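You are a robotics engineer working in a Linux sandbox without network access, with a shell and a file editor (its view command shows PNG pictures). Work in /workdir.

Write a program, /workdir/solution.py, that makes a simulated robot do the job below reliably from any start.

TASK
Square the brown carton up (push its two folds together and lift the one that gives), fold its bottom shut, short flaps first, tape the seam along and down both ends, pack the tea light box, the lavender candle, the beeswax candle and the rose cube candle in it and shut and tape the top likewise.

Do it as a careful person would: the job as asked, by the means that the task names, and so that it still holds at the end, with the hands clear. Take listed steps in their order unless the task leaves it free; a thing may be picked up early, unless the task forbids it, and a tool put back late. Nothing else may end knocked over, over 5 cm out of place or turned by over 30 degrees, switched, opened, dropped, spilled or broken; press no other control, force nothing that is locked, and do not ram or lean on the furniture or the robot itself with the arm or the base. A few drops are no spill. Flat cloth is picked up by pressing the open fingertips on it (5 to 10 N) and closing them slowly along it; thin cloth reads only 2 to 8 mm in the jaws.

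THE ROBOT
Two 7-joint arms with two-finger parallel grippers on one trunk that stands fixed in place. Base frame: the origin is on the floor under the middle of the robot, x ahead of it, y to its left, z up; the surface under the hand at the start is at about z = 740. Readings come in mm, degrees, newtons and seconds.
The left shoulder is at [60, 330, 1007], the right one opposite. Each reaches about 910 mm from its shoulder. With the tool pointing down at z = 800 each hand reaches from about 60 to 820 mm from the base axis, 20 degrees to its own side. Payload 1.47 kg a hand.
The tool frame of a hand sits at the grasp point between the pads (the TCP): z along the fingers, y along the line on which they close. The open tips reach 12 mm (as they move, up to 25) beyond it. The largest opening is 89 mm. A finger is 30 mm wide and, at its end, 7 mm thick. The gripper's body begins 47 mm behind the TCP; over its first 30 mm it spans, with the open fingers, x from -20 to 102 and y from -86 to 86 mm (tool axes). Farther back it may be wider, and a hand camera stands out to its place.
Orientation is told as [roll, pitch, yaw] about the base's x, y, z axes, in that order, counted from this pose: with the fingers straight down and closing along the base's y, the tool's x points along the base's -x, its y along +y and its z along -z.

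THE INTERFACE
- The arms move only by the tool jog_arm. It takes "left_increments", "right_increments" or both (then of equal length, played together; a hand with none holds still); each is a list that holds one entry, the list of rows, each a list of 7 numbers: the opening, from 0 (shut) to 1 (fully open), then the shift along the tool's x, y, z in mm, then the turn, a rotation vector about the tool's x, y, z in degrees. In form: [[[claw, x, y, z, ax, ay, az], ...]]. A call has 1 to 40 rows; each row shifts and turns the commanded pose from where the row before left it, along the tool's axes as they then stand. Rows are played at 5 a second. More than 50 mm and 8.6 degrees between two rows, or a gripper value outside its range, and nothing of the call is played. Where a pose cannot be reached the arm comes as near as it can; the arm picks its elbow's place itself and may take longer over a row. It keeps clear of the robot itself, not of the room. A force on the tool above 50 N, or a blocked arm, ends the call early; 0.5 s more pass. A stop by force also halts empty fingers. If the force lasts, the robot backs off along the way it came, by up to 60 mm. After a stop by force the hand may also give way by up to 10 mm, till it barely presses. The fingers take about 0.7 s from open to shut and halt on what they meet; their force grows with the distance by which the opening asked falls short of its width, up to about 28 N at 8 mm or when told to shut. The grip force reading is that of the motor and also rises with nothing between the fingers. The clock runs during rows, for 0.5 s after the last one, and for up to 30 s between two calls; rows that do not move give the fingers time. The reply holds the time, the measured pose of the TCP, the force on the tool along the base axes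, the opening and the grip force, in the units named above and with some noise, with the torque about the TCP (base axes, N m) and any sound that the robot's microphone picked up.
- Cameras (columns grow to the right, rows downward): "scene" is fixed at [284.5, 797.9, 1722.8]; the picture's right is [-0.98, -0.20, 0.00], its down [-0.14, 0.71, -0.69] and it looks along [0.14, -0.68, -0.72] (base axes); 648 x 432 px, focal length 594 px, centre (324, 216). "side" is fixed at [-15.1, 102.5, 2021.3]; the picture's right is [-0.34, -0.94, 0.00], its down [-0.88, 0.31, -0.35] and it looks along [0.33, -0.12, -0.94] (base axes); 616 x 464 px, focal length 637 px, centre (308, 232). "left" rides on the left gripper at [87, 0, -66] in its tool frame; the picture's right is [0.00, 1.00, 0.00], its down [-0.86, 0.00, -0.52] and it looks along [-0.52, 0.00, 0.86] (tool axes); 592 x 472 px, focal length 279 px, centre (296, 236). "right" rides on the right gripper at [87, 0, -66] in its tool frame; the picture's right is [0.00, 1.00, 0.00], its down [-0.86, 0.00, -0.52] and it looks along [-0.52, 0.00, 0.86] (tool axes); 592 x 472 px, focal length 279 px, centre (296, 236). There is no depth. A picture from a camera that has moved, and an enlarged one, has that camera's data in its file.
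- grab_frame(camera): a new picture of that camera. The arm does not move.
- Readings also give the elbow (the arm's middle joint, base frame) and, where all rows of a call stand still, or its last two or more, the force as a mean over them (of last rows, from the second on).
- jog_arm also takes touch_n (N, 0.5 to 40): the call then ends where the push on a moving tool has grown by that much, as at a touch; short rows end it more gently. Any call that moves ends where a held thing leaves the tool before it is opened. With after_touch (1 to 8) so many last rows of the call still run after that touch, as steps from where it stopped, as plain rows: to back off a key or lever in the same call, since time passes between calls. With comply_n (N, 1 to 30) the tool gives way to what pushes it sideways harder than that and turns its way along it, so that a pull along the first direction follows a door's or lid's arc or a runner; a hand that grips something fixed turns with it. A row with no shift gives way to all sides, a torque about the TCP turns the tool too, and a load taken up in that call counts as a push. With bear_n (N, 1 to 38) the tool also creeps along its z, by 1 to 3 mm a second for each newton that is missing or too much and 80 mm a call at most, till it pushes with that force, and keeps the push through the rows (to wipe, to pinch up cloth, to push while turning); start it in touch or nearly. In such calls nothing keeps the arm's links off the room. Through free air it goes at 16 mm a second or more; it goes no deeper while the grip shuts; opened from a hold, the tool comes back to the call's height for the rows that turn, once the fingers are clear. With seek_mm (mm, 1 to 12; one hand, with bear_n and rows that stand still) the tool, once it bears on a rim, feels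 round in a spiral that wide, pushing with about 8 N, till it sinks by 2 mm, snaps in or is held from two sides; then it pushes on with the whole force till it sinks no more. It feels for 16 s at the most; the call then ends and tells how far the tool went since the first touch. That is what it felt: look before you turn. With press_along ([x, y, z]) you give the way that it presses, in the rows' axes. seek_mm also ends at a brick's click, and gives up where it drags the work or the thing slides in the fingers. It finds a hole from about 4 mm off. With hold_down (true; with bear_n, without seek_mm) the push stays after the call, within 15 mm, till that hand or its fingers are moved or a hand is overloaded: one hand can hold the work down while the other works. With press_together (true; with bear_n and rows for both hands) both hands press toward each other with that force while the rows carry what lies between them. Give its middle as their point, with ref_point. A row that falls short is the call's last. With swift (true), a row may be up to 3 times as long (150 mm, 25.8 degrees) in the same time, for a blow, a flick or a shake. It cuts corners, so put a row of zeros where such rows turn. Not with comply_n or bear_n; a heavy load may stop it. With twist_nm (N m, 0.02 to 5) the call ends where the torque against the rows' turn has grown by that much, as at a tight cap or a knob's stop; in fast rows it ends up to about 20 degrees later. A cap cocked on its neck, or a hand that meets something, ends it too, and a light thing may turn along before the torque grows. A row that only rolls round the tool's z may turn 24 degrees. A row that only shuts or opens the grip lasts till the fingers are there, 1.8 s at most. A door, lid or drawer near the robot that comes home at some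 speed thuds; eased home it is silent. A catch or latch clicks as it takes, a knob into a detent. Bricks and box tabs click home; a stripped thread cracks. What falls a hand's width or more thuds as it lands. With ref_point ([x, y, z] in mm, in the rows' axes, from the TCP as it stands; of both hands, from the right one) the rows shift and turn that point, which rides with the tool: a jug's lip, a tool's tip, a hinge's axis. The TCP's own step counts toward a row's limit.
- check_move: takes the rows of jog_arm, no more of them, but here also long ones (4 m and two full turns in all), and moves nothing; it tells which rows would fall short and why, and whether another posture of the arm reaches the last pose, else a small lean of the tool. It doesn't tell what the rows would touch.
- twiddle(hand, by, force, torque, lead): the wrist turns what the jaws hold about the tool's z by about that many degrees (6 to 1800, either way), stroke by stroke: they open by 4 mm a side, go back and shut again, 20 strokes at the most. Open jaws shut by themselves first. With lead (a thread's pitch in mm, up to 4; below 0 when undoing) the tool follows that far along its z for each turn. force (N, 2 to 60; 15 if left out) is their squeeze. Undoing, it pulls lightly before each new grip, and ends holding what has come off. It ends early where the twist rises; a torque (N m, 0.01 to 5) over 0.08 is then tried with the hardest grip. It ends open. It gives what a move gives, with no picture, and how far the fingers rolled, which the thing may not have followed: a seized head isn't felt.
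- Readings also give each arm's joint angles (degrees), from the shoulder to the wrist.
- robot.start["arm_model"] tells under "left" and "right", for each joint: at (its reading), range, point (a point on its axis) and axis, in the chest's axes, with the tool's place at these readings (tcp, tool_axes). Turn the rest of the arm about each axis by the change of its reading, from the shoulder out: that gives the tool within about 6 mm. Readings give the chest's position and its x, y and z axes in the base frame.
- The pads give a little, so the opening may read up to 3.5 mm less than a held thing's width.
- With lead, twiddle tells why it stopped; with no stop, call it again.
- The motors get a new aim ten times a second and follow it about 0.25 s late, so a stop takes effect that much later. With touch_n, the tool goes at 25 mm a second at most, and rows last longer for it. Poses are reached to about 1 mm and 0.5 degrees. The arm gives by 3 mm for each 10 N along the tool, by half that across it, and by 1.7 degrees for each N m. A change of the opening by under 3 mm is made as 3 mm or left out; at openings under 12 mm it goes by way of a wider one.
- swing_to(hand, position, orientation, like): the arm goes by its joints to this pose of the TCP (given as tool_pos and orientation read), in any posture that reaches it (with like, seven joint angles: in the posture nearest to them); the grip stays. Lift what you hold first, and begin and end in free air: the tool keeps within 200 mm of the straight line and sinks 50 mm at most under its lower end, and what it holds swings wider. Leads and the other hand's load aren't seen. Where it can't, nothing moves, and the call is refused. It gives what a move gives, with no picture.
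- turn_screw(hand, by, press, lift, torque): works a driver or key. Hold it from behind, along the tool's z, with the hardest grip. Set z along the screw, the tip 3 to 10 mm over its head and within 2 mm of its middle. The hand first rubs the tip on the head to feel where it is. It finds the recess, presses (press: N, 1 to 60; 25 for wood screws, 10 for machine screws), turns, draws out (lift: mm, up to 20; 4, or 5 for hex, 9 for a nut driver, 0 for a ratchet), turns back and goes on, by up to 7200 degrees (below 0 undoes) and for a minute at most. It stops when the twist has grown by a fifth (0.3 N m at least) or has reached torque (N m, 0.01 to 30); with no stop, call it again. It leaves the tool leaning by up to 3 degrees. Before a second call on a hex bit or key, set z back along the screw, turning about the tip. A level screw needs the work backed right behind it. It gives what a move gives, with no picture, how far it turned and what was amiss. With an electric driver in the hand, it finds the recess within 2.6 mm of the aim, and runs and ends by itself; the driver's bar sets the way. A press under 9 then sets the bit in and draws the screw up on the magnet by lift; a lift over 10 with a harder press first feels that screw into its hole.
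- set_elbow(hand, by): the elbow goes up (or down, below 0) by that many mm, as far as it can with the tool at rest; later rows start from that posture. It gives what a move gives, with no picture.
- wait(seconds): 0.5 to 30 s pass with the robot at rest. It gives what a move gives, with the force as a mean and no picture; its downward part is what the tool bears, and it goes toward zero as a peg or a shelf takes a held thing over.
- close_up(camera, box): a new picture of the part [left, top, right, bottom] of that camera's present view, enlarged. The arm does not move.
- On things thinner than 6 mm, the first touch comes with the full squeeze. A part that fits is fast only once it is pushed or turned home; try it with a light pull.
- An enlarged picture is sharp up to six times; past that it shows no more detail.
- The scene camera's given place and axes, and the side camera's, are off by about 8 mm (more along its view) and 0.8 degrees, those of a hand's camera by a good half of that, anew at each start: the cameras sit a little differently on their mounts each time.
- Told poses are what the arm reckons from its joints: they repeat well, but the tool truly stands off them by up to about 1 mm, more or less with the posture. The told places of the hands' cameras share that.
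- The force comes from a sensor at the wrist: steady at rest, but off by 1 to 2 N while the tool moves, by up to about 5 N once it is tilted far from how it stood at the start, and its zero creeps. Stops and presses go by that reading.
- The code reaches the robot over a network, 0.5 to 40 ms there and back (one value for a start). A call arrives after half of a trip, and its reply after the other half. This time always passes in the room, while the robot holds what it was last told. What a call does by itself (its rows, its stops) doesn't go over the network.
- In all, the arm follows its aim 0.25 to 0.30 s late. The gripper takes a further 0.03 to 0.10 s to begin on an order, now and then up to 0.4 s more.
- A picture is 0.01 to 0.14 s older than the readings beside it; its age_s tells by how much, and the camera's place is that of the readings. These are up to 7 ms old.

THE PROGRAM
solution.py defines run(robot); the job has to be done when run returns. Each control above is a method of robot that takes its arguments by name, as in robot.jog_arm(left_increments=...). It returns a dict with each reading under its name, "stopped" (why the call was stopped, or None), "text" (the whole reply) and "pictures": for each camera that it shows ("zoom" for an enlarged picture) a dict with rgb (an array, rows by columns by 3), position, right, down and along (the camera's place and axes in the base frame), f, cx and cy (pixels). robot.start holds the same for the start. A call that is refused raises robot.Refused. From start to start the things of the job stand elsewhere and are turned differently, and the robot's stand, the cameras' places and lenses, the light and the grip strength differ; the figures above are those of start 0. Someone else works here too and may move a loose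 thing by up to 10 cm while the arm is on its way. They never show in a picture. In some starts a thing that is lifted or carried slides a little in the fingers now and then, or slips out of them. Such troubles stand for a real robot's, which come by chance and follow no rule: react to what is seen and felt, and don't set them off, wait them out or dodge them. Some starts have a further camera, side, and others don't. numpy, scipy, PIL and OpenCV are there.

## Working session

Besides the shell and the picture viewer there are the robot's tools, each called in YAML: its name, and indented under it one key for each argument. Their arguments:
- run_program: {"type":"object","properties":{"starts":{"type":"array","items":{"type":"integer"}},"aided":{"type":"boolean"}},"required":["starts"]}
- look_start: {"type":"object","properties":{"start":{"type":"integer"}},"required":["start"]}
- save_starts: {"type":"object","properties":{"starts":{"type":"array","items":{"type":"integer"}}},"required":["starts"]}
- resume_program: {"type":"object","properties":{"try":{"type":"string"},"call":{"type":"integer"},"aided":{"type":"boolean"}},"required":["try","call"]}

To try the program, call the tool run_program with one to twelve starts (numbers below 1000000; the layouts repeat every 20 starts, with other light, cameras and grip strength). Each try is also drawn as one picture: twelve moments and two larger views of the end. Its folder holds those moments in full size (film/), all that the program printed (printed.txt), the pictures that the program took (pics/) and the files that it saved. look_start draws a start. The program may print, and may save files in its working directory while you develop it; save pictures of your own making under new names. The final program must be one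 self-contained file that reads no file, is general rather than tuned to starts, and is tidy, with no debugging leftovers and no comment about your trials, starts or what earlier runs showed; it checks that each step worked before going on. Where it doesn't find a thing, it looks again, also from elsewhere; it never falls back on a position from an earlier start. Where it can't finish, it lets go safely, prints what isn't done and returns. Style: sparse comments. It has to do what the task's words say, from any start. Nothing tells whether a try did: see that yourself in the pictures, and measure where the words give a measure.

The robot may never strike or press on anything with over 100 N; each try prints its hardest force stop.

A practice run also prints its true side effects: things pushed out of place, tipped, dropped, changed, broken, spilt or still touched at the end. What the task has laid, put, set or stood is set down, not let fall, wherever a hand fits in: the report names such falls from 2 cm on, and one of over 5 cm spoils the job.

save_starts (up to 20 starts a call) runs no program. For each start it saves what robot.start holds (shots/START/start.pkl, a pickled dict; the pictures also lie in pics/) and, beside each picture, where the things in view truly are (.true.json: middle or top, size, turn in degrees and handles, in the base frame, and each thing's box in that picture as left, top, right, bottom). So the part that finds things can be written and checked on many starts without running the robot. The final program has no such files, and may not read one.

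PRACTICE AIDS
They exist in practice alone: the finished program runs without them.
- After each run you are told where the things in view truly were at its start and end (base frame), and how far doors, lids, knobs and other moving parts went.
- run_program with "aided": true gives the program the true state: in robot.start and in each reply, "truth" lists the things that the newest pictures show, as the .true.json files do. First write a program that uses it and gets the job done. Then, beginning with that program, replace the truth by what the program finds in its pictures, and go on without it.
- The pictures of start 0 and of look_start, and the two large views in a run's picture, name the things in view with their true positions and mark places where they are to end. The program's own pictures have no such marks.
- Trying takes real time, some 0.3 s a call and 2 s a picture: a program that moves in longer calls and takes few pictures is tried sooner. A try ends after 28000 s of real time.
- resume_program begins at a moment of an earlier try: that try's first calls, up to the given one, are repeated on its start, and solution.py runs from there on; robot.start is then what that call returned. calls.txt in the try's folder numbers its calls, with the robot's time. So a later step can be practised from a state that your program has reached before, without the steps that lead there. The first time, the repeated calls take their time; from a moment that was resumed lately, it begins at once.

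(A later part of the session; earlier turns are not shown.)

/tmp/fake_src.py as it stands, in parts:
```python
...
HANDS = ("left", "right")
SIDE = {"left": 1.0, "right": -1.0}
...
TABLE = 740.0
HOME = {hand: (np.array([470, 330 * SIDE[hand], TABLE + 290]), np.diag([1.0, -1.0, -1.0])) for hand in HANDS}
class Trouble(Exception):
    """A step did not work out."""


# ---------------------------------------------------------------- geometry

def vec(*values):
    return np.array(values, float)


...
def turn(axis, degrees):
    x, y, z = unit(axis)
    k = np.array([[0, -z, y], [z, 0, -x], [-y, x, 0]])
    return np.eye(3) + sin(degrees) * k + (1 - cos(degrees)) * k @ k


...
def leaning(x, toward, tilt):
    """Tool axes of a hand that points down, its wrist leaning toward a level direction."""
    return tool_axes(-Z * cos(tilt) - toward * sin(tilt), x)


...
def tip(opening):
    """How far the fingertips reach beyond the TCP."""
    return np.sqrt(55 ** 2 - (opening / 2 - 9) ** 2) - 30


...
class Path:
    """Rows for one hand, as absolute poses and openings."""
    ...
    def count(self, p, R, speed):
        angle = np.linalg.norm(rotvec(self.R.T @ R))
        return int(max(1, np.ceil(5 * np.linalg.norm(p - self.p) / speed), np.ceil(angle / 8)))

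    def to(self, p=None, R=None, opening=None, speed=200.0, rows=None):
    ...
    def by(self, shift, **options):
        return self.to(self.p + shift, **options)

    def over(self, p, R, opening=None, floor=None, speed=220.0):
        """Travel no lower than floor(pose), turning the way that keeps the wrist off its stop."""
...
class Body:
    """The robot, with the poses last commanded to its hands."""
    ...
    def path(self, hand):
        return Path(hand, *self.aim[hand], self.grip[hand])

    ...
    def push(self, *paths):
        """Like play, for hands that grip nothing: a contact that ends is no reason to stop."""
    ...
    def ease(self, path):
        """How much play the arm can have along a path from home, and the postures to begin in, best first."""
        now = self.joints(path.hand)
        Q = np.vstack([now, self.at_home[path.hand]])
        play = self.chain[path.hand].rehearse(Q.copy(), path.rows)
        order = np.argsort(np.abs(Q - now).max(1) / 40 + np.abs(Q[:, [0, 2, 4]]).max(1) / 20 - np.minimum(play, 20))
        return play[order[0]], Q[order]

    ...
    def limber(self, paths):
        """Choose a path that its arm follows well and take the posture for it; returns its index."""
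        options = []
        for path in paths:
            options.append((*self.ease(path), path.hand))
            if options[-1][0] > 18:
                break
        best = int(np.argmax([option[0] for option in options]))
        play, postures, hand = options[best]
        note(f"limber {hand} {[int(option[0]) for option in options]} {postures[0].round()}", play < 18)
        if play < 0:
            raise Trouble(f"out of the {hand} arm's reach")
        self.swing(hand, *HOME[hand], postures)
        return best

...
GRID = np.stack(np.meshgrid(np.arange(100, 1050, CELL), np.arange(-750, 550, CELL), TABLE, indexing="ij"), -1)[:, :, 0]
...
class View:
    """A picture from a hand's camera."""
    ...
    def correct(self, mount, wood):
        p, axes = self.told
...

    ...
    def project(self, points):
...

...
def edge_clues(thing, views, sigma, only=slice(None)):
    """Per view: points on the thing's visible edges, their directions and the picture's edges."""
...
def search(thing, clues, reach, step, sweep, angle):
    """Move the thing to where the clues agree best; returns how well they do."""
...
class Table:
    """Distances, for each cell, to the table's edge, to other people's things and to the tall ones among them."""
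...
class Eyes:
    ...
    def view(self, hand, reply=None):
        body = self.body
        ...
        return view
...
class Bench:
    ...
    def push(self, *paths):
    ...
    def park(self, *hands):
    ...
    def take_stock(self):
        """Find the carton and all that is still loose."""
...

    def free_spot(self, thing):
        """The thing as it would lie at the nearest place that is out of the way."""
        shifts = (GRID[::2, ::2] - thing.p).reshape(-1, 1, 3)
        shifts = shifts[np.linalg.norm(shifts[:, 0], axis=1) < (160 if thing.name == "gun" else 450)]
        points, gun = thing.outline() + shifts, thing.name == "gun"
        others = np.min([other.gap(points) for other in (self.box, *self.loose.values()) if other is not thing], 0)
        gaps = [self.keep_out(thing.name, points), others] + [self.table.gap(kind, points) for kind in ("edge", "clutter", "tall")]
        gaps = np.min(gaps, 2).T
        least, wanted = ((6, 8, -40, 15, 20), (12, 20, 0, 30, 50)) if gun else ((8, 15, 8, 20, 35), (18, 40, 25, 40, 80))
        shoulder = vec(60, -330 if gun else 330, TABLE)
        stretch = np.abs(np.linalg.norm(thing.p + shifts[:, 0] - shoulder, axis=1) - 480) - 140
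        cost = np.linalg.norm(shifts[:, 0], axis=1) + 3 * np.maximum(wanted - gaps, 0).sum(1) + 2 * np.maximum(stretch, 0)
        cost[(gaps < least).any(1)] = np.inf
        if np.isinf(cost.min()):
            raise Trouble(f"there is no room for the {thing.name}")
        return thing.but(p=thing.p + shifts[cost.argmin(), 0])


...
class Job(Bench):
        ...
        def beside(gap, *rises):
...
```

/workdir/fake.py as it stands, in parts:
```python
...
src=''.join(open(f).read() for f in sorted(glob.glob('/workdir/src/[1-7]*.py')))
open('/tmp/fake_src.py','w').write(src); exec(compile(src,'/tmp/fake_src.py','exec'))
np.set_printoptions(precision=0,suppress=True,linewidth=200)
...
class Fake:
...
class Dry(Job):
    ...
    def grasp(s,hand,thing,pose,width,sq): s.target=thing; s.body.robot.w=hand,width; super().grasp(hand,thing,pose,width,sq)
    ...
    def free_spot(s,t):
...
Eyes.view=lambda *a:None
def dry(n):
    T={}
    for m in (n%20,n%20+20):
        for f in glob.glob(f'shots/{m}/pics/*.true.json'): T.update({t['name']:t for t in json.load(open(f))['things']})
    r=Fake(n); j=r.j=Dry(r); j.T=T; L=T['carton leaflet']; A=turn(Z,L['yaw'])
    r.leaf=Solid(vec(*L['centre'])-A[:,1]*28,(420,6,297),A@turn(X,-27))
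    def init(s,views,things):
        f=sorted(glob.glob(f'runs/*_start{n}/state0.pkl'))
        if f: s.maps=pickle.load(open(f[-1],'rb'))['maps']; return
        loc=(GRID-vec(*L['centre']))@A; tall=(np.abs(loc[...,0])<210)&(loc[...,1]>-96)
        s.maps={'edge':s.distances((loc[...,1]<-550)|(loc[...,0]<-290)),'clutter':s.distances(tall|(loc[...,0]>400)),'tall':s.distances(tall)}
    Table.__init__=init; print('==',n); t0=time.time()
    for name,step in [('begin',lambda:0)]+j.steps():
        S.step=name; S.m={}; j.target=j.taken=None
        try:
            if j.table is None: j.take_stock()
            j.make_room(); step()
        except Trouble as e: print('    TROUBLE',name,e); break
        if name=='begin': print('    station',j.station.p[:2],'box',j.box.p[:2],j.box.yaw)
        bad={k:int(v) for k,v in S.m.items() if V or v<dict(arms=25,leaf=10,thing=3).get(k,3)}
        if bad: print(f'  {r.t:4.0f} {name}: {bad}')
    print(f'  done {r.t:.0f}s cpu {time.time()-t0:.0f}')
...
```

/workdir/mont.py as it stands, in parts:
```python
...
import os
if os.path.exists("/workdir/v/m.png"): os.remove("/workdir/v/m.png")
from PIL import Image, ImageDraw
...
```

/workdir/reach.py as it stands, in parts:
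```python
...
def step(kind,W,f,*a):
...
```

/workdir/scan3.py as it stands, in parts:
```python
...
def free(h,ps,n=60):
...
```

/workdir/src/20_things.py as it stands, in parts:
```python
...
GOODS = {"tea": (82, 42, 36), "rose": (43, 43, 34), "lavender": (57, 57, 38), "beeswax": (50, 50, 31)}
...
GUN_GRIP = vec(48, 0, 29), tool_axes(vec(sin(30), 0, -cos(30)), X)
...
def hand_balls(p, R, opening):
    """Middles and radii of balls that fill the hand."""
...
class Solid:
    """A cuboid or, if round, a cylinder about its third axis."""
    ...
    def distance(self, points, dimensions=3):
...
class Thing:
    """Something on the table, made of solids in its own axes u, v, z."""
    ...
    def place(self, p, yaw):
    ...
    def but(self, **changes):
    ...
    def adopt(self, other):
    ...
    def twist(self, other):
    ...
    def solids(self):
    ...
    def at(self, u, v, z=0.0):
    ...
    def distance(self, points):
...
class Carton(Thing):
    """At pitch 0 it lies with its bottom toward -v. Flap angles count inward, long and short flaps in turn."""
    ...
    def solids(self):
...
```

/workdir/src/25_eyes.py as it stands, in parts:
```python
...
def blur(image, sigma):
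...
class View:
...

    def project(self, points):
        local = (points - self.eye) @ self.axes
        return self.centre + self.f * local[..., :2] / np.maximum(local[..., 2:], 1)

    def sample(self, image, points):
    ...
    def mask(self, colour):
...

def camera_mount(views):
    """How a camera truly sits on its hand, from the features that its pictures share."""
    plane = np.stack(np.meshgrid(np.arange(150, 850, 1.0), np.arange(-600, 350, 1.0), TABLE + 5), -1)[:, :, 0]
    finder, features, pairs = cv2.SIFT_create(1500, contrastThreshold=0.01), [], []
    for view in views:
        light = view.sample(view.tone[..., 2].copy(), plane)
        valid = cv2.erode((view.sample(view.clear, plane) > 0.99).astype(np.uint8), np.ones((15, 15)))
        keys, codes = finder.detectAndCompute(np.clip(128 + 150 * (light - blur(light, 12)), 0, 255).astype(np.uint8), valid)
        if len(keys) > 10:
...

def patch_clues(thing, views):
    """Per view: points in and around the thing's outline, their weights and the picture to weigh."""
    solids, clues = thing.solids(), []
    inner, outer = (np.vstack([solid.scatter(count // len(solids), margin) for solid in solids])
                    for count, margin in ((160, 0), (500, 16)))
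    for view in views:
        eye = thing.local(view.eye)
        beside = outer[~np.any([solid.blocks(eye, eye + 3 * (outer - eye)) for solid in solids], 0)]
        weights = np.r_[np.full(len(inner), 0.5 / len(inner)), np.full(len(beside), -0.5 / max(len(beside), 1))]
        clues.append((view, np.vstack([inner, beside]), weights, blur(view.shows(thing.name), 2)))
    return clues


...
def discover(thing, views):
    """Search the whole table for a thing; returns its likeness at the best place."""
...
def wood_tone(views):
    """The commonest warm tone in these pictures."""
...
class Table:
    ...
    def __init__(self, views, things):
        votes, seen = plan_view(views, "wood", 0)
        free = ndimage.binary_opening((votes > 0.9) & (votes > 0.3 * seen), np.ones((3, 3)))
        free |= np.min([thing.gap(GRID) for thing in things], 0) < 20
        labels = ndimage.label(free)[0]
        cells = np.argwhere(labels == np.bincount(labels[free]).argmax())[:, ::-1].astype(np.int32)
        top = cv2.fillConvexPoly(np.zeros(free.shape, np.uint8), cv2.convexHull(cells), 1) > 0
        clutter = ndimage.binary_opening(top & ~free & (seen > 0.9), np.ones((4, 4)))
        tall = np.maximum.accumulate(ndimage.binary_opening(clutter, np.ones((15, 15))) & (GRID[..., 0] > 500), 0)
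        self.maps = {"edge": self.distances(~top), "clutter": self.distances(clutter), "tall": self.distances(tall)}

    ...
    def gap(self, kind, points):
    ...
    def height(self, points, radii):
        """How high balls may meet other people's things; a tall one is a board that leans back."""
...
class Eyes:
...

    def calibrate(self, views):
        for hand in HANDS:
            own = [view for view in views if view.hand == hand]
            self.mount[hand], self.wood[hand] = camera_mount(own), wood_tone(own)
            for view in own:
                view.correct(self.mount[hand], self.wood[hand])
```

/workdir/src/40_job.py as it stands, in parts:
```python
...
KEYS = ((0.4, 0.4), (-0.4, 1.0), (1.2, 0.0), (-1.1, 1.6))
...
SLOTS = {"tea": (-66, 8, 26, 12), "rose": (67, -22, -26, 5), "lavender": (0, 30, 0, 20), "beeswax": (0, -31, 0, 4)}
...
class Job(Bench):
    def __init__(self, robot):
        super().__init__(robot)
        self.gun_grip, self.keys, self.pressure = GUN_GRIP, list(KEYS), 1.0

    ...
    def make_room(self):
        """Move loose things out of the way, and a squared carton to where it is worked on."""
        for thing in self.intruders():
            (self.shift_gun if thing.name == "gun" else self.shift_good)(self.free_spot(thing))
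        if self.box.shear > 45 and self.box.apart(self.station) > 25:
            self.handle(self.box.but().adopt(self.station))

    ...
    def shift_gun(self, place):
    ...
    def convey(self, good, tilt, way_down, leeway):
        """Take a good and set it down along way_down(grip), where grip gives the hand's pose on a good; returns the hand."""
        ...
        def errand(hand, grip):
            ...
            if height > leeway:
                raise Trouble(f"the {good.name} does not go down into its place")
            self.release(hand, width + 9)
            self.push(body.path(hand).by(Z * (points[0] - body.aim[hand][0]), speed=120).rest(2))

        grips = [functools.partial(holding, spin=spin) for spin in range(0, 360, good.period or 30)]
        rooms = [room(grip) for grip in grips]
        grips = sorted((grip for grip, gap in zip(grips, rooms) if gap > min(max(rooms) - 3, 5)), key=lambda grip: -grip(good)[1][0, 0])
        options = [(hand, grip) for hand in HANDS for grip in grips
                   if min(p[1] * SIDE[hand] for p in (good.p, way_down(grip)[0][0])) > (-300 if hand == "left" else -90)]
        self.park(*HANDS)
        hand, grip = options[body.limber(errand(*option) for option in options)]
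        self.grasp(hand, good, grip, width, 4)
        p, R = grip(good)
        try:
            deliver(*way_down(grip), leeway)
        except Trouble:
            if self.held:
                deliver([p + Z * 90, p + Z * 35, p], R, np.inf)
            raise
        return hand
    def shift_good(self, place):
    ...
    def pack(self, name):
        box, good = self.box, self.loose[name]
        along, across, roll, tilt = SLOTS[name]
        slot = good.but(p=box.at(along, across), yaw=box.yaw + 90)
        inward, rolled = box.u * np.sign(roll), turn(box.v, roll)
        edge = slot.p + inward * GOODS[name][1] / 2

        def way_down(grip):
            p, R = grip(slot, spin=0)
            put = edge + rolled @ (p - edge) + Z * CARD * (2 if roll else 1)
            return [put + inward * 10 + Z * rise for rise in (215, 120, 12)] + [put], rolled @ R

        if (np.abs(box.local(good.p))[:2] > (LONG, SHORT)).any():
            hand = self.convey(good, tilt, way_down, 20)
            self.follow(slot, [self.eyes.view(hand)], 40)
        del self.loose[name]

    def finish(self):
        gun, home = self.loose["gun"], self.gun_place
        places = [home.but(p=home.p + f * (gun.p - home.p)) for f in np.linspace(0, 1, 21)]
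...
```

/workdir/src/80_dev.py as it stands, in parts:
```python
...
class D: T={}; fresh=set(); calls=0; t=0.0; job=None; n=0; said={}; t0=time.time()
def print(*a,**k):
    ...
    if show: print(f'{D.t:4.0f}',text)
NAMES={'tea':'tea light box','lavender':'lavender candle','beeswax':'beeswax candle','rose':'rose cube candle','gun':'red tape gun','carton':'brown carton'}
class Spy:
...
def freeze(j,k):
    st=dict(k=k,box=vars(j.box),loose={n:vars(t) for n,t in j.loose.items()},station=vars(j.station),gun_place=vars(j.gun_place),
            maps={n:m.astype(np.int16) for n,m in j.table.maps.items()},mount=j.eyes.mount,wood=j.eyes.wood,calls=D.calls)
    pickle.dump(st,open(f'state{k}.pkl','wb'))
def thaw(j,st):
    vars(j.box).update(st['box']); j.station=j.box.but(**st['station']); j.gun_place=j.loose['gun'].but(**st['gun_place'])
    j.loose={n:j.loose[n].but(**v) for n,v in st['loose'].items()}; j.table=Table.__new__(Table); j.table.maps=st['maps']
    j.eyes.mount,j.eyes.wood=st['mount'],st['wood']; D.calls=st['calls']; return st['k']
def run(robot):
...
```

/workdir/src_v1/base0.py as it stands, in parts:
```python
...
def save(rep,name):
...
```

```bash
cd /workdir && grep -h -o 'real.*' runs/051_start*/log.txt | tr '\n' ' '; cat > vis.py <<'E'
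import glob,pickle,sys,time,os
os.environ.setdefault('OMP_NUM_THREADS','1')
from PIL import Image
_s=''.join(open(f).read() for f in sorted(glob.glob('/workdir/src/[1-4]*.py'))); open('/tmp/vis_src.py','w').write(_s); exec(compile(_s,'/tmp/vis_src.py','exec'))
np.set_printoptions(precision=1,suppress=True,linewidth=200)
def note(t,f=1): pass
NAMES={'tea':'tea light box','lavender':'lavender candle','beeswax':'beeswax candle','rose':'rose cube candle','gun':'red tape gun','carton':'brown carton'}
def true(T,n,box=None):
    t=T[NAMES[n]]; x=Thing(n,t['centre'],t['yaw'])
    if n=='gun': x.place(x.at(-93.3,-16.8),x.yaw)
    if n=='carton':
        box=box or Carton(x.p,x.yaw); x=box.but().adopt(x); x.place(x.p-x.axes@x.solids()[0].middle,x.yaw)
    return x
def load(run,pat=''):
    V=[]
    with open(glob.glob(f'/workdir/runs/{run}/views.pkl')[0],'rb') as f:
        while True:
            try: d=pickle.load(f)
            except EOFError: break
            if not re.search(pat,d['name']): continue
            rgb=np.array(Image.open(f"/workdir/runs/{run}/{d['name']}.png"))
            v=View(d['hand'],dict(d['pic'],rgb=rgb),[np.concatenate(p) for p in zip(*[hand_balls(*q) for q in d['poses']])]); v.correct(d['mount'],d['wood'])
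            v.rgb,v.d,v.T,v.name=rgb,d,d['T'],d['name']; v.box=Carton((0,0),0).but(**d['box']); V.append(v)
    return V
def draw(view,things,size=None,scale=3):
    im=cv2.resize(view.rgb,None,fx=scale,fy=scale,interpolation=cv2.INTER_CUBIC); A=[]
    for t in things:
        for _,P,_,_ in edge_clues(t,[view],1):
            uv=(view.project(t.p+P@t.axes.T)+.5)*scale; A.append(uv)
            for q in uv: cv2.circle(im,(int(q[0]),int(q[1])),max(1,scale//3),(0,255,255),-1)
    if size:
        A=np.vstack(A); c=(A.max(0)+A.min(0))/2; r=int(np.ptp(A,axis=0).max()*1.25)
        im=cv2.resize(cv2.getRectSubPix(im,(r,r),(float(c[0]),float(c[1]))),(size,size),interpolation=cv2.INTER_AREA)
    return im
def sheet(ims,cols,scale=1):
    ims=[cv2.resize(i,ims[0].shape[1::-1]) for i in ims]; ims=ims+[ims[0]*0]*(-len(ims)%cols)
    im=np.vstack([np.hstack(ims[i:i+cols]) for i in range(0,len(ims),cols)])
    Image.fromarray(cv2.resize(im,None,fx=scale,fy=scale,interpolation=cv2.INTER_AREA)).save('/workdir/v/m.png')
E
python3 - <<'E'
from vis import *
V=load('051_start5')
for v in V: print(v.hand,v.told[0],v.rgb.shape,v.f,v.wood,v.d['pic'].get('age_s'))
sheet([v.rgb for v in V[::2]+V[1::2]],4,0.7)
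E
```

```text
real 59 cpu 7 real 85 cpu 9 real 86 cpu 11 real 70 cpu 8 real 63 cpu 8 real 67 cpu 9 real 87 cpu 10 real 77 cpu 11 real 70 cpu 9 real 87 cpu 8 left [ 620.9   54.5 1114.4] (472, 592, 3) 279.3 [0. 0.] 0.034
right [ 621.1 -313.2 1115.6] (472, 592, 3) 279.3 [0. 0.] 0.049
left [ 500.5  158.8 1149.8] (472, 592, 3) 279.3 [0. 0.] 0.027
right [ 500.5 -419.2 1151. ] (472, 592, 3) 279.3 [0. 0.] 0.032
left [ 485.3  110.3 1115.6] (472, 592, 3) 279.3 [0. 0.] 0.04
right [ 485.9 -369.4 1116.1] (472, 592, 3) 279.3 [0. 0.] 0.035
left [ 393.2   88.  1129.3] (472, 592, 3) 279.3 [0. 0.] 0.044
right [ 393.1 -348.3 1129.8] (472, 592, 3) 279.3 [0. 0.] 0.049
left [ 360.6  249.7 1150.2] (472, 592, 3) 279.3 [-0.   0.5] 0.027
right [ 361.6 -509.8 1150.5] (472, 592, 3) 279.3 [0.  0.5] 0.042
left [ 660.2  243.8 1150.9] (472, 592, 3) 279.3 [-0.   0.5] 0.03
right [ 660.8 -503.6 1150.7] (472, 592, 3) 279.3 [0.  0.5] 0.025
left [ 669.6   64.  1149.9] (472, 592, 3) 279.3 [-0.   0.5] 0.027
right [ 670.2 -323.4 1150.3] (472, 592, 3) 279.3 [0.  0.5] 0.031
```

View /workdir/v/m.png

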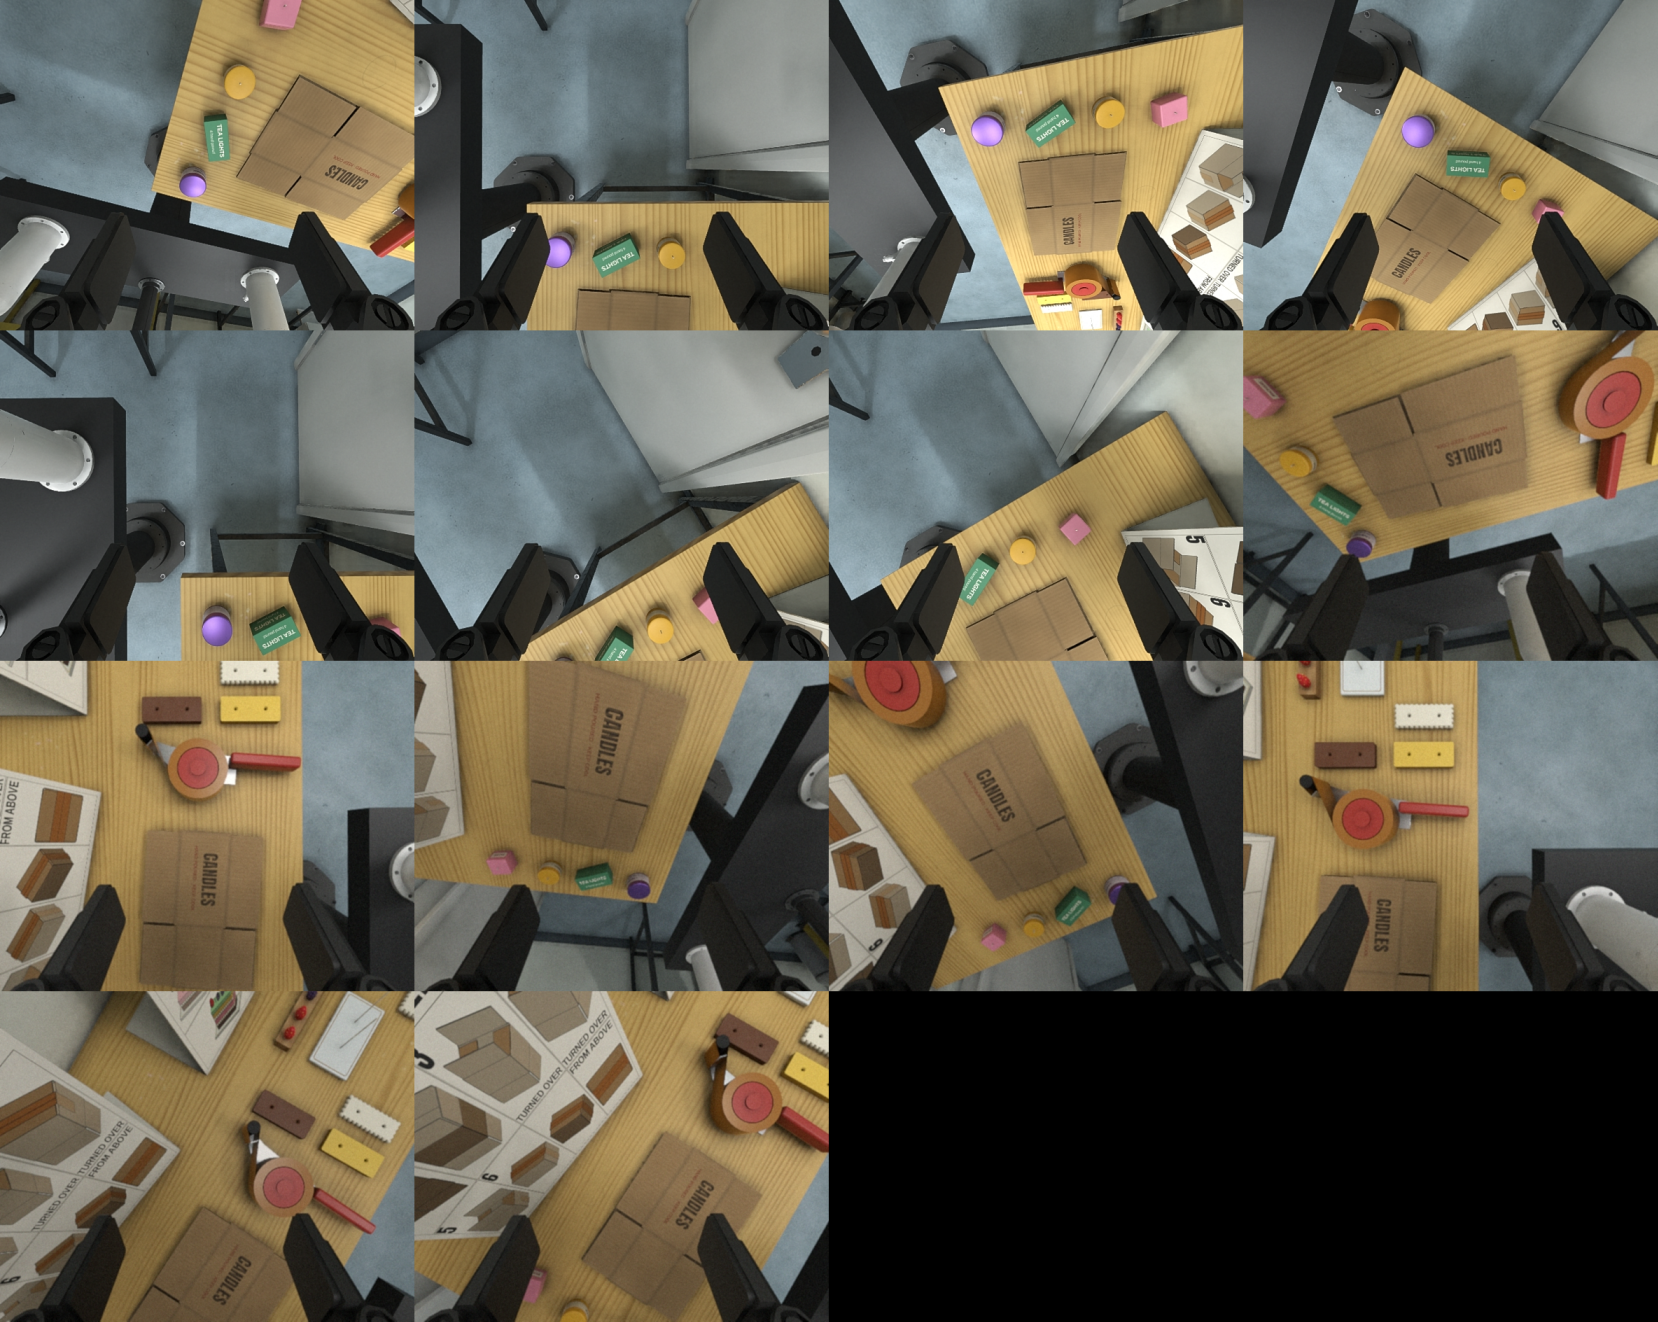

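```bash
cd /workdir && python3 - <<'E'
s=open('src/25_eyes.py').read()
a=s.index('def camera_mount'); b=s.index('def patch_clues')
s=s[:a]+'''def shared_features(views):
    """For pairs of pictures: the pixels of the features that both show, and which of them lie on bare wood."""
    plane = np.stack(np.meshgrid(np.arange(150, 850, 1.0), np.arange(-600, 350, 1.0), TABLE + 5), -1)[:, :, 0]
    finder, features = cv2.SIFT_create(1500, contrastThreshold=0.01), []
    for view in views:
        light = view.sample(view.tone[..., 2].copy(), plane)
        valid = cv2.erode((view.sample(view.clear, plane) > 0.99).astype(np.uint8), np.ones((15, 15)))
        keys, codes = finder.detectAndCompute(np.clip(128 + 150 * (light - blur(light, 12)), 0, 255).astype(np.uint8), valid)
        if len(keys) > 10:
            places = plane[0, 0] + np.array([(*key.pt, 0) for key in keys])
            features.append((view, places, codes, view.sample(blur(view.mask("wood"), 4), places[None])[0] > 0.9))
    for (a, places_a, codes_a, wood_a), (b, places_b, codes_b, wood_b) in itertools.combinations(features, 2):
        unlike = cdist(codes_a, codes_b) + 1e3 * (cdist(places_a, places_b) > 45)
        best, two = unlike.argmin(1), np.partition(unlike, 1, axis=1)
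        good = (two[:, 0] < 0.7 * two[:, 1]) & (two[:, 0] < 250)
        yield a, a.project(places_a[good]), b, b.project(places_b[best[good]]), wood_a[good] & wood_b[best[good]]


def camera_mounts(views):
    """How the cameras truly sit on their hands: so that shared features meet, those of the wood at the table's height."""
    pairs = []
    for a, pixels_a, b, pixels_b, wood in shared_features(views):
        parallax = b.hits(pixels_b, 0) - b.hits(pixels_b, 1) - a.hits(pixels_a, 0) + a.hits(pixels_a, 1)
        length = np.linalg.norm(parallax, axis=1, keepdims=True)
        across, along = np.cross(parallax, Z) / length, parallax / length / np.hypot(1, length * np.where(wood, 1, 30)[:, None])
        pairs.append((a, pixels_a, b, pixels_b, np.where(wood, 0, 9)[:, None], np.array([across, along])))

    def misses(x):
        for view in views:
            view.correct(x.reshape(2, 6)[HANDS.index(view.hand)], view.wood)
        gaps = [(ways * (a.hits(pixels_a, z) - b.hits(pixels_b, z))).sum(2).ravel() for a, pixels_a, b, pixels_b, z, ways in pairs]
        return np.concatenate(gaps + [x / spread])

    x, spread = np.zeros(12), np.repeat([6, 0.6, 6, 0.6], 3)
    for scale in (5, 2, 0.7):
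        x = least_squares(misses, x, loss="cauchy", f_scale=scale, x_scale=spread).x
    note(f"mount {x} {(np.abs(misses(x)) < 1).sum()}")
    return dict(zip(HANDS, x.reshape(2, 6)))


'''+s[b:]
s=s.replace('''    def project(self, points):''','''    def hits(self, pixels, height):
        rays = self.rays(pixels)
        return self.eye + rays * (TABLE + height - self.eye[2]) / rays[:, 2:]

    def project(self, points):''')
a=s.index('    def calibrate')
s=s[:a]+'''    def calibrate(self, views):
        self.wood = {hand: wood_tone([view for view in views if view.hand == hand]) for hand in HANDS}
        for view in views:
            view.wood = self.wood[view.hand]
        self.mount = camera_mounts(views)
        for view in views:
            view.correct(self.mount[view.hand], view.wood)
'''
open('src/25_eyes.py','w').write(s)
E
cat > t.py <<'E'
from vis import *
import vis
vis.note=lambda t,f=1:print(t)
for run in sys.argv[1:]:
    V=load(run,'take_stock')[:8]; T=V[-1].T; e=Eyes(None); print(run,end=' '); e.calibrate(V); o=''
    for n in NAMES:
        x=Carton((0,0),0) if n=='carton' else Thing(n,(0,0),0)
        s=discover(x,V); t=true(T,n)
        o+=f' {n[:3]} {s:.2f} {(x.p-t.p)[0]:.0f},{(x.p-t.p)[1]:.0f},{t.twist(x):.0f}'
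    print('   ',o)
    pickle.dump((e.mount,e.wood),open(f'runs/{run}/cal.pkl','wb'))
E
(python3 t.py 051_start{0,1,2,3,4} > /tmp/a & python3 t.py 051_start{5,6,7,8,9} > /tmp/b; wait; cat /tmp/a /tmp/b)
```

```text
051_start0 mount [-1.1  4.9 -3.8  0.   0.2  0.1  2.  -1.6  0.4 -0.3 -0.3  0.7] 3235
     tea 0.89 1,-1,-1 lav 0.65 1,-0,0 bee 0.80 1,-1,0 ros 0.89 0,-1,0 gun 0.65 -1,1,-0 car 0.79 1,2,0
051_start1 mount [ 4.  -4.2  5.8  0.2  0.1  0.1 -4.   0.7  2.7  0.1  0.5 -0. ] 2844
     tea 0.87 -0,0,0 lav 0.68 0,0,0 bee 0.68 -1,0,0 ros 0.87 -0,1,1 gun 0.59 -0,-1,-0 car 0.78 2,0,0
051_start2 mount [ 1.1  2.2  1.4 -0.1 -0.2 -0.2  4.3 -0.8 11.8 -0.1  0.1 -0.1] 3743
     tea 0.87 0,0,-0 lav 0.82 0,0,0 bee 0.71 0,1,0 ros 0.86 -0,0,1 gun 0.60 -1,0,-1 car 0.77 1,-0,0
051_start3 mount [ 1.6 -0.7  2.1  0.4 -0.3 -0.2  0.1  0.8 11.7 -0.2 -0.1  0.5] 2265
     tea 0.84 0,-1,0 lav 0.70 -4,-2,0 bee 0.82 -1,-0,0 ros 0.89 0,-1,1 gun 0.68 0,-1,-0 car 0.80 -1,-0,-0
051_start4 mount [-1.2  0.8 -5.6 -0.2 -0.2  0.1  2.9  1.8 10.3  0.2 -0.3 -0.2] 3923
     tea 0.86 1,0,1 lav 0.85 0,1,0 bee 0.71 1,1,0 ros 0.88 1,1,0 gun 0.70 0,-2,-0 car 0.79 1,0,0
051_start5 mount [-2.1 -0.5  2.2  0.6 -0.1  0.3  1.5 -7.8  5.7 -0.1  0.2  0.5] 2845
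     tea 0.87 0,0,-0 lav 0.67 -0,-1,0 bee 0.67 -0,-1,0 ros 0.85 1,-1,0 gun 0.62 -0,-1,-1 car 0.83 0,-1,0
051_start6 mount [ 1.4  3.5  1.1 -0.1  0.1 -0.3  0.8  4.6  5.6  0.1 -0.  -0.1] 2244
     tea 0.86 0,0,-0 lav 0.63 -0,-0,0 bee 0.82 0,0,0 ros 0.87 0,0,-0 gun 0.60 -1,-0,-1 car 0.83 -0,-0,-0
051_start7 mount [-0.6  2.7 -1.1 -0.2  0.1 -0.1  2.2  4.6 -1.1  0.1 -0.5  0.6] 3941
     tea 0.88 0,-0,-0 lav 0.86 1,0,0 bee 0.69 2,0,0 ros 0.84 1,0,0 gun 0.58 -1,-1,-1 car 0.79 1,-1,-0
051_start8 mount [ 4.   2.6  1.8 -0.1 -0.1 -0.7  0.5  3.9 -8.4 -0.1 -0.3 -0.5] 2203
     tea 0.88 -0,0,0 lav 0.67 0,0,0 bee 0.80 1,0,0 ros 0.89 0,0,0 gun 0.59 -1,-1,-1 car 0.70 0,-1,0
051_start9 mount [-2.9  2.8 -1.6 -0.1  0.1 -0.1 -4.1  2.  -1.1 -0.4  0.5  0.7] 3877
     tea 0.88 -0,0,0 lav 0.75 -1,0,0 bee 0.62 -1,-0,0 ros 0.88 -2,0,0 gun 0.61 -1,1,-1 car 0.83 1,1,0
```

```bash
cd /workdir && sed -i 's/^SEARCH = .*/SEARCH = ((360, 340, 90, -20), (640, 340, 60, -20), (650, 170, 45, -15), (340, 180, 90, 0))/; s/^LIKE = .*/LIKE = 0.45/' src/30_bench.py && cat > tmap.py <<'E'
from vis import *
ims=[]
for run in sys.argv[1:]:
    V=load(run,'take_stock')[:8]; T=V[-1].T
    if os.path.exists(f'runs/{run}/cal.pkl'): m,w=pickle.load(open(f'runs/{run}/cal.pkl','rb'))
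    else: st=pickle.load(open(f'runs/{run}/state0.pkl','rb')); m,w=st['mount'],st['wood']
    for v in V: v.correct(m[v.hand],w[v.hand])
    th=[true(T,n) for n in NAMES]; t=Table(V,th)
    os.makedirs('lay',exist_ok=True); pickle.dump((t.maps,T),open(f"lay/{int(run.split('start')[1])%20}.pkl",'wb'))
    W=np.array([v.sample(v.clear,GRID) for v in V]); im=(np.array([v.sample(v.rgb,GRID) for v in V])*W[...,None]).sum(0)/(W.sum(0)[...,None]+1e-3)
    im=cv2.resize(im.astype(np.uint8),None,fx=2,fy=2)
    for k,c in (('edge',(0,255,0)),('clutter',(0,0,255)),('tall',(255,0,0))):
        cv2.drawContours(im,[2*q for q in cv2.findContours((t.maps[k]<0).astype(np.uint8),cv2.RETR_LIST,1)[0]],-1,c,1)
    ims.append(im[::-1,::-1][:,60:].copy())
sheet(ims,4,0.8)
E
python3 tmap.py 051_start{0,1,2,3,4,5,6,7,8,9}
```

```text
(no output)
```

View /workdir/v/m.png

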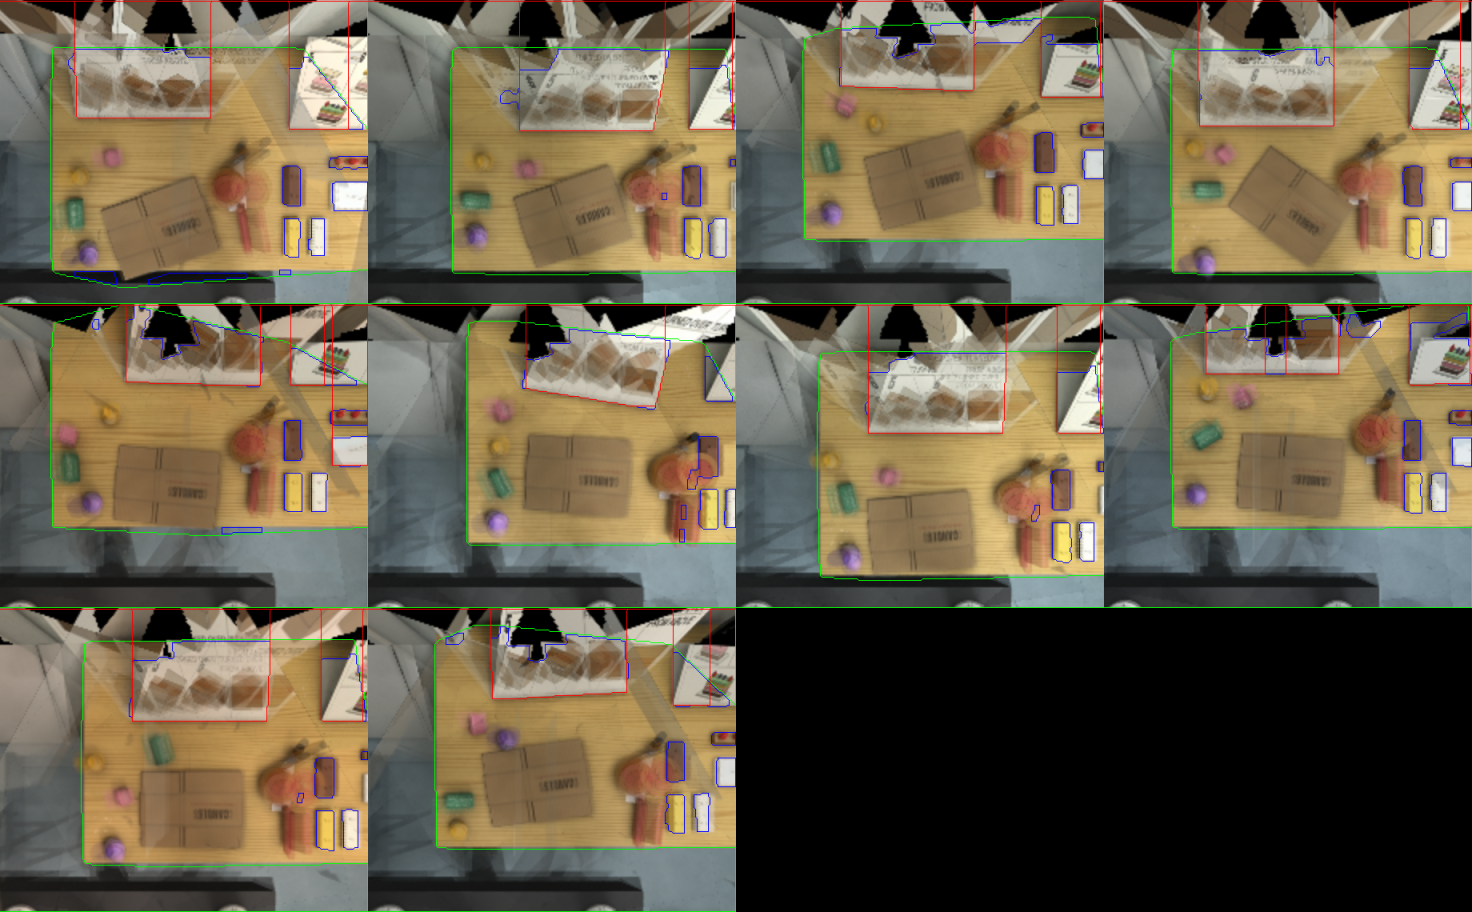

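```bash
cd /workdir && python3 - <<'E'
s=open('src/25_eyes.py').read()
a=s.index('        free |= np.min([thing.gap(GRID)'); b=s.index('        self.maps = {')
s=s[:a]+'''        own = np.min([thing.gap(GRID) for thing in things], 0) < 20
        labels = ndimage.label(free | own)[0]
        cells = np.argwhere(free & (labels == np.bincount(labels[free]).argmax()))[:, ::-1].astype(np.int32)
        top = cv2.fillConvexPoly(np.zeros(free.shape, np.uint8), cv2.convexHull(cells), 1) > 0
        for view in views:
            above = GRID + (view.eye - GRID) * 42 / (view.eye[2] - TABLE)
            seen -= view.sample(view.clear, GRID) * (np.min([thing.distance(above) for thing in things], 0) < 12)
        clutter = ndimage.binary_opening(top & ~free & ~own & (seen > 0.9), np.ones((4, 4)))
        tall = np.maximum.accumulate(ndimage.binary_opening(top & ~free & ~own, np.ones((12, 30))) & (GRID[..., 0] > 500), 0)
'''+s[b:]
open('src/25_eyes.py','w').write(s)
s=open('fake.py').read()
a=s.index('def dry(n):'); b=s.index("    Table.__init__=init")
s=s[:a]+'''def dry(n):
    maps,T=pickle.load(open(f'lay/{n%20}.pkl','rb'))
    r=Fake(n); j=r.j=Dry(r); j.T=T; L=T.get('carton leaflet',dict(yaw=0,centre=(3000,0,0))); A=turn(Z,L['yaw'])
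    r.leaf=Solid(vec(*L['centre'])-A[:,1]*28,(420,6,297),A@turn(X,-27))
    def init(s,views,things): s.maps=maps
'''+s[b:]
open('fake.py','w').write(s)
E
python3 tmap.py 051_start{0,1,2,3,4,5,6,7,8,9}; export OMP_NUM_THREADS=1; python3 fake.py 4
```

```text
== 4
    shift lavender [429. 107.] by [-19.  23.]
    station [ 490. -120.] box [ 476. -124.] -95.0
    52 begin: {'left': 12, 'right': 24, 'leaf': 2363, 'arms': 121, 'thing': 49}
    TROUBLE square the carton up the folds are not felt
  done 68s cpu 1
```

```bash
cd /workdir && python3 - <<'E'
s=open('fake.py').read()
s=s.replace("open('/tmp/fake_src.py'","src=src.replace('beside(-5, *rises)','beside(-2, *rises)').replace('-12, 12)','0, 0)')\nopen('/tmp/fake_src.py'",1)
open('fake.py','w').write(s)
E
export OMP_NUM_THREADS=1; python3 fake.py 4
```

```text
== 4
    shift lavender [429. 107.] by [-19.  23.]
    station [ 490. -120.] box [ 476. -124.] -95.0
    52 begin: {'left': 12, 'right': 24, 'leaf': 2363, 'arms': 121, 'thing': 49}
   129 square the carton up: {'leaf': 2288, 'thing': 24, 'arms': 206, 'left': 23, 'right': 37}
     turn its bottom up limber left [14] [-52. -20.  45. 120.  14.  75. -13.]
   190 turn its bottom up: {'leaf': 2229, 'thing': 31, 'arms': 197, 'left': 13, 'right': 16}
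   234 fold the bottom's short flaps: {'leaf': 2368, 'thing': 127, 'arms': 73, 'left': 28, 'right': 48}
   258 fold the bottom's long flaps: {'leaf': 2315, 'thing': 158, 'arms': 37, 'left': 40, 'right': 32}
     tape the bottom glide [ 67. -48. -56. 121. -53.  65.  31.] [104. -62. -49. 108. 106. -59.  40.] 20
   405 tape the bottom: {'leaf': 2336, 'thing': 178, 'arms': 25, 'left': 31, 'right': 19}
     turn it upright limber left [14] [-52. -20.  45. 120.  14.  75. -13.]
   476 turn it upright: {'leaf': 2204, 'thing': 22, 'arms': 197, 'left': 13, 'right': 24}
   514 open its top wide: {'leaf': 2272, 'thing': 102, 'arms': 52, 'left': 41, 'right': 25}
     pack the tea limber left [-50, -50] [  1. -13.  -0. 120.  -0.  73.   0.]
    TROUBLE pack the tea out of the left arm's reach
  done 519s cpu 7
```

```bash
cd /workdir && cat > t.py <<'E'
from vis import *
st=pickle.load(open('shots/0/start.pkl','rb'))
class R: start=st
b=Body(R)
def play(hand,box,name,along,across,roll,tilt,spin,top):
    w=GOODS[name][1]; slot=Thing(name,box.at(along,across),box.yaw+90+spin)
    R=leaning(slot.u,-slot.u,tilt); p=slot.at(0,0,25)-R[:,2]*(tip(w)-8)
    inward,rolled=box.u*np.sign(roll),turn(box.v,roll); edge=slot.p+inward*w/2
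    put=edge+rolled@(p-edge)+Z*7; R=rolled@R
    path=Path(hand,*HOME[hand],1).over(put+inward*10+Z*top,R,floor=lambda *a:0).to(put)
    return int(b.ease(path)[0])
W=[(460,-60),(460,-120),(460,-200),(490,-120),(520,-100),(520,-200)]; print(W)
for name in SLOTS:
  a,c,roll,tilt=SLOTS[name]
  for fu in ((1,-1) if roll else (1,)):
    for fv in (1,-1):
        print(name,a*fu,c*fv,*[[play(h,Carton(w,-70),name,a*fu,c*fv,roll*fu,tilt,0 if fv>0 else 180,200) for w in W] for h in HANDS])
E
python3 t.py
```

```text
[(460, -60), (460, -120), (460, -200), (490, -120), (520, -100), (520, -200)]
tea -66 8 [30, 14, -50, 0, -3, -50] [23, 28, 30, 30, 30, 30]
tea -66 -8 [18, -50, -50, -50, -50, -50] [20, 24, 23, 20, 22, 20]
tea 66 8 [19, 23, 30, 29, 30, 30] [30, 30, 30, 30, 30, 30]
tea 66 -8 [21, 30, 30, 30, 30, 22] [14, 19, 20, 18, 17, 23]
rose 67 -22 [24, 30, 30, 30, 30, 30] [30, 30, 30, 30, 30, 30]
rose 67 22 [27, 30, 30, 30, 30, 22] [14, 20, 20, 19, 17, 20]
rose -67 -22 [30, 10, -50, -50, -50, -50] [30, 30, 30, 30, 30, 30]
rose -67 22 [18, -50, -50, -50, -50, -50] [20, 19, 23, 20, 20, 19]
lavender 0 30 [30, 30, 22, 30, 30, 1] [20, 20, 27, 20, 20, 21]
lavender 0 -30 [30, 29, -50, 20, 14, -50] [20, 22, 20, 20, 20, 20]
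beeswax 0 -31 [30, 30, 17, 30, 30, -50] [30, 30, 30, 30, 30, 30]
beeswax 0 31 [30, 29, -50, 20, 16, -50] [20, 21, 20, 20, 20, 23]
```

```bash
cd /workdir && cat > ed.py <<'E'
def sub(f,*pairs):
    import glob
    f=glob.glob(f'/workdir/src/{f}*.py')[0] if f[0].isdigit() else f; s=open(f).read()
    for a,b in zip(pairs[::2],pairs[1::2]):
        if isinstance(a,tuple):
            i=s.index(a[0]); k=s.index(a[1],i) if a[1] else len(s); s=s[:i]+b+s[k:]
        else:
            assert s.count(a)==1,(s.count(a),a)
            s=s.replace(a,b)
    open(f,'w').write(s)
E
python3 - <<'E'
from ed import sub
sub('10','''    """A step did not work out."""
''','''    """A step did not work out."""


class OutOfReach(Trouble):
    pass
''','raise Trouble(f"out of the {hand} arm','raise OutOfReach(f"out of the {hand} arm')
sub('30','def free_spot(self, thing):','def free_spot(self, thing, *hands):','that is out of the way."""','that is out of the way and handy for these hands."""',
('        shoulder = vec(60, -330 if gun','        cost = np.linalg.norm'),'''        reaches = cdist(thing.p + shifts[:, 0], [(60, 330 * SIDE[hand], TABLE) for hand in hands])
        stretch = np.abs(reaches - 490).max(1) - 160
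''')
sub('40','''            (self.shift_gun if thing.name == "gun" else self.shift_good)(self.free_spot(thing))
''','''            if thing.name == "gun":
                self.shift_gun(self.free_spot(thing, "right"))
            else:
                self.shift_good(self.free_spot(thing, "left"))
''',('        options = [(hand, grip) for hand','        self.grasp(hand, good'),'''        options = list(itertools.product(HANDS, grips))
        self.park(*HANDS)
        hand, grip = options[body.limber(errand(*option) for option in options)]
        if good.p[1] * SIDE[hand] < -30:
            self.push(body.path("left" if hand == "right" else "right").by(Y * (good.p[1] - 30 * SIDE[hand])))
''','''        slot = good.but(p=box.at(along, across)''','''        if len(self.loose) > len(GOODS):
            tea, rose = (np.linalg.norm(self.loose[name].p[:2] - (60, -330)) for name in ("tea", "rose"))
            self.ends = 1 if tea < rose else -1
        along, roll = along * self.ends, roll * self.ends
        slot = good.but(p=box.at(along, across)''','''            hand = self.convey(good, tilt, way_down, 20)
''','''            try:
                hand = self.convey(good, tilt, way_down, 20)
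            except OutOfReach:
                self.shift_good(self.free_spot(good, *HANDS))
                raise
''','self.gun_grip, self.keys, self.pressure = GUN_GRIP, list(KEYS), 1.0','self.gun_grip, self.keys, self.pressure, self.ends = GUN_GRIP, list(KEYS), 1.0, 1')
sub('80','calls=D.calls)','calls=D.calls,ends=j.ends)',"D.calls=st['calls'];","D.calls=st['calls']; j.ends=st.get('ends',1);")
sub('fake.py',"""        try:
            if j.table is None: j.take_stock()
            j.make_room(); step()
""","""        try:
            if j.table is None: j.take_stock()
            j.make_room()
            try: step()
            except OutOfReach: step()
""")
E
export OMP_NUM_THREADS=1; (python3 fake.py 0 1 2 3 4 > /tmp/a 2>&1 & python3 fake.py 5 6 7 8 9 > /tmp/b 2>&1; wait; cat /tmp/a /tmp/b | sed 's/  */ /g;s/\[ /[/g' | cut -c1-130)
```

```text
== 0
Traceback (most recent call last):
 File "/workdir/fake.py", line 103, in <module>
 for n in sys.argv[1:]: dry(int(n))
 ~~~^^^^^^^^
 File "/workdir/fake.py", line 95, in dry
 j.make_room()
 ~~~~~~~~~~~^^
 File "/tmp/fake_src.py", line 1172, in make_room
 self.shift_gun(self.free_spot(thing, "right"))
 ~~~~~~~~~~~~~~^^^^^^^^^^^^^^^^
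TypeError: Dry.free_spot() takes 2 positional arguments but 3 were given
== 5
Traceback (most recent call last):
 File "/workdir/fake.py", line 103, in <module>
 for n in sys.argv[1:]: dry(int(n))
 ~~~^^^^^^^^
 File "/workdir/fake.py", line 95, in dry
 j.make_room()
 ~~~~~~~~~~~^^
 File "/tmp/fake_src.py", line 1174, in make_room
 self.shift_good(self.free_spot(thing, "left"))
 ~~~~~~~~~~~~~~^^^^^^^^^^^^^^^
TypeError: Dry.free_spot() takes 2 positional arguments but 3 were given
```

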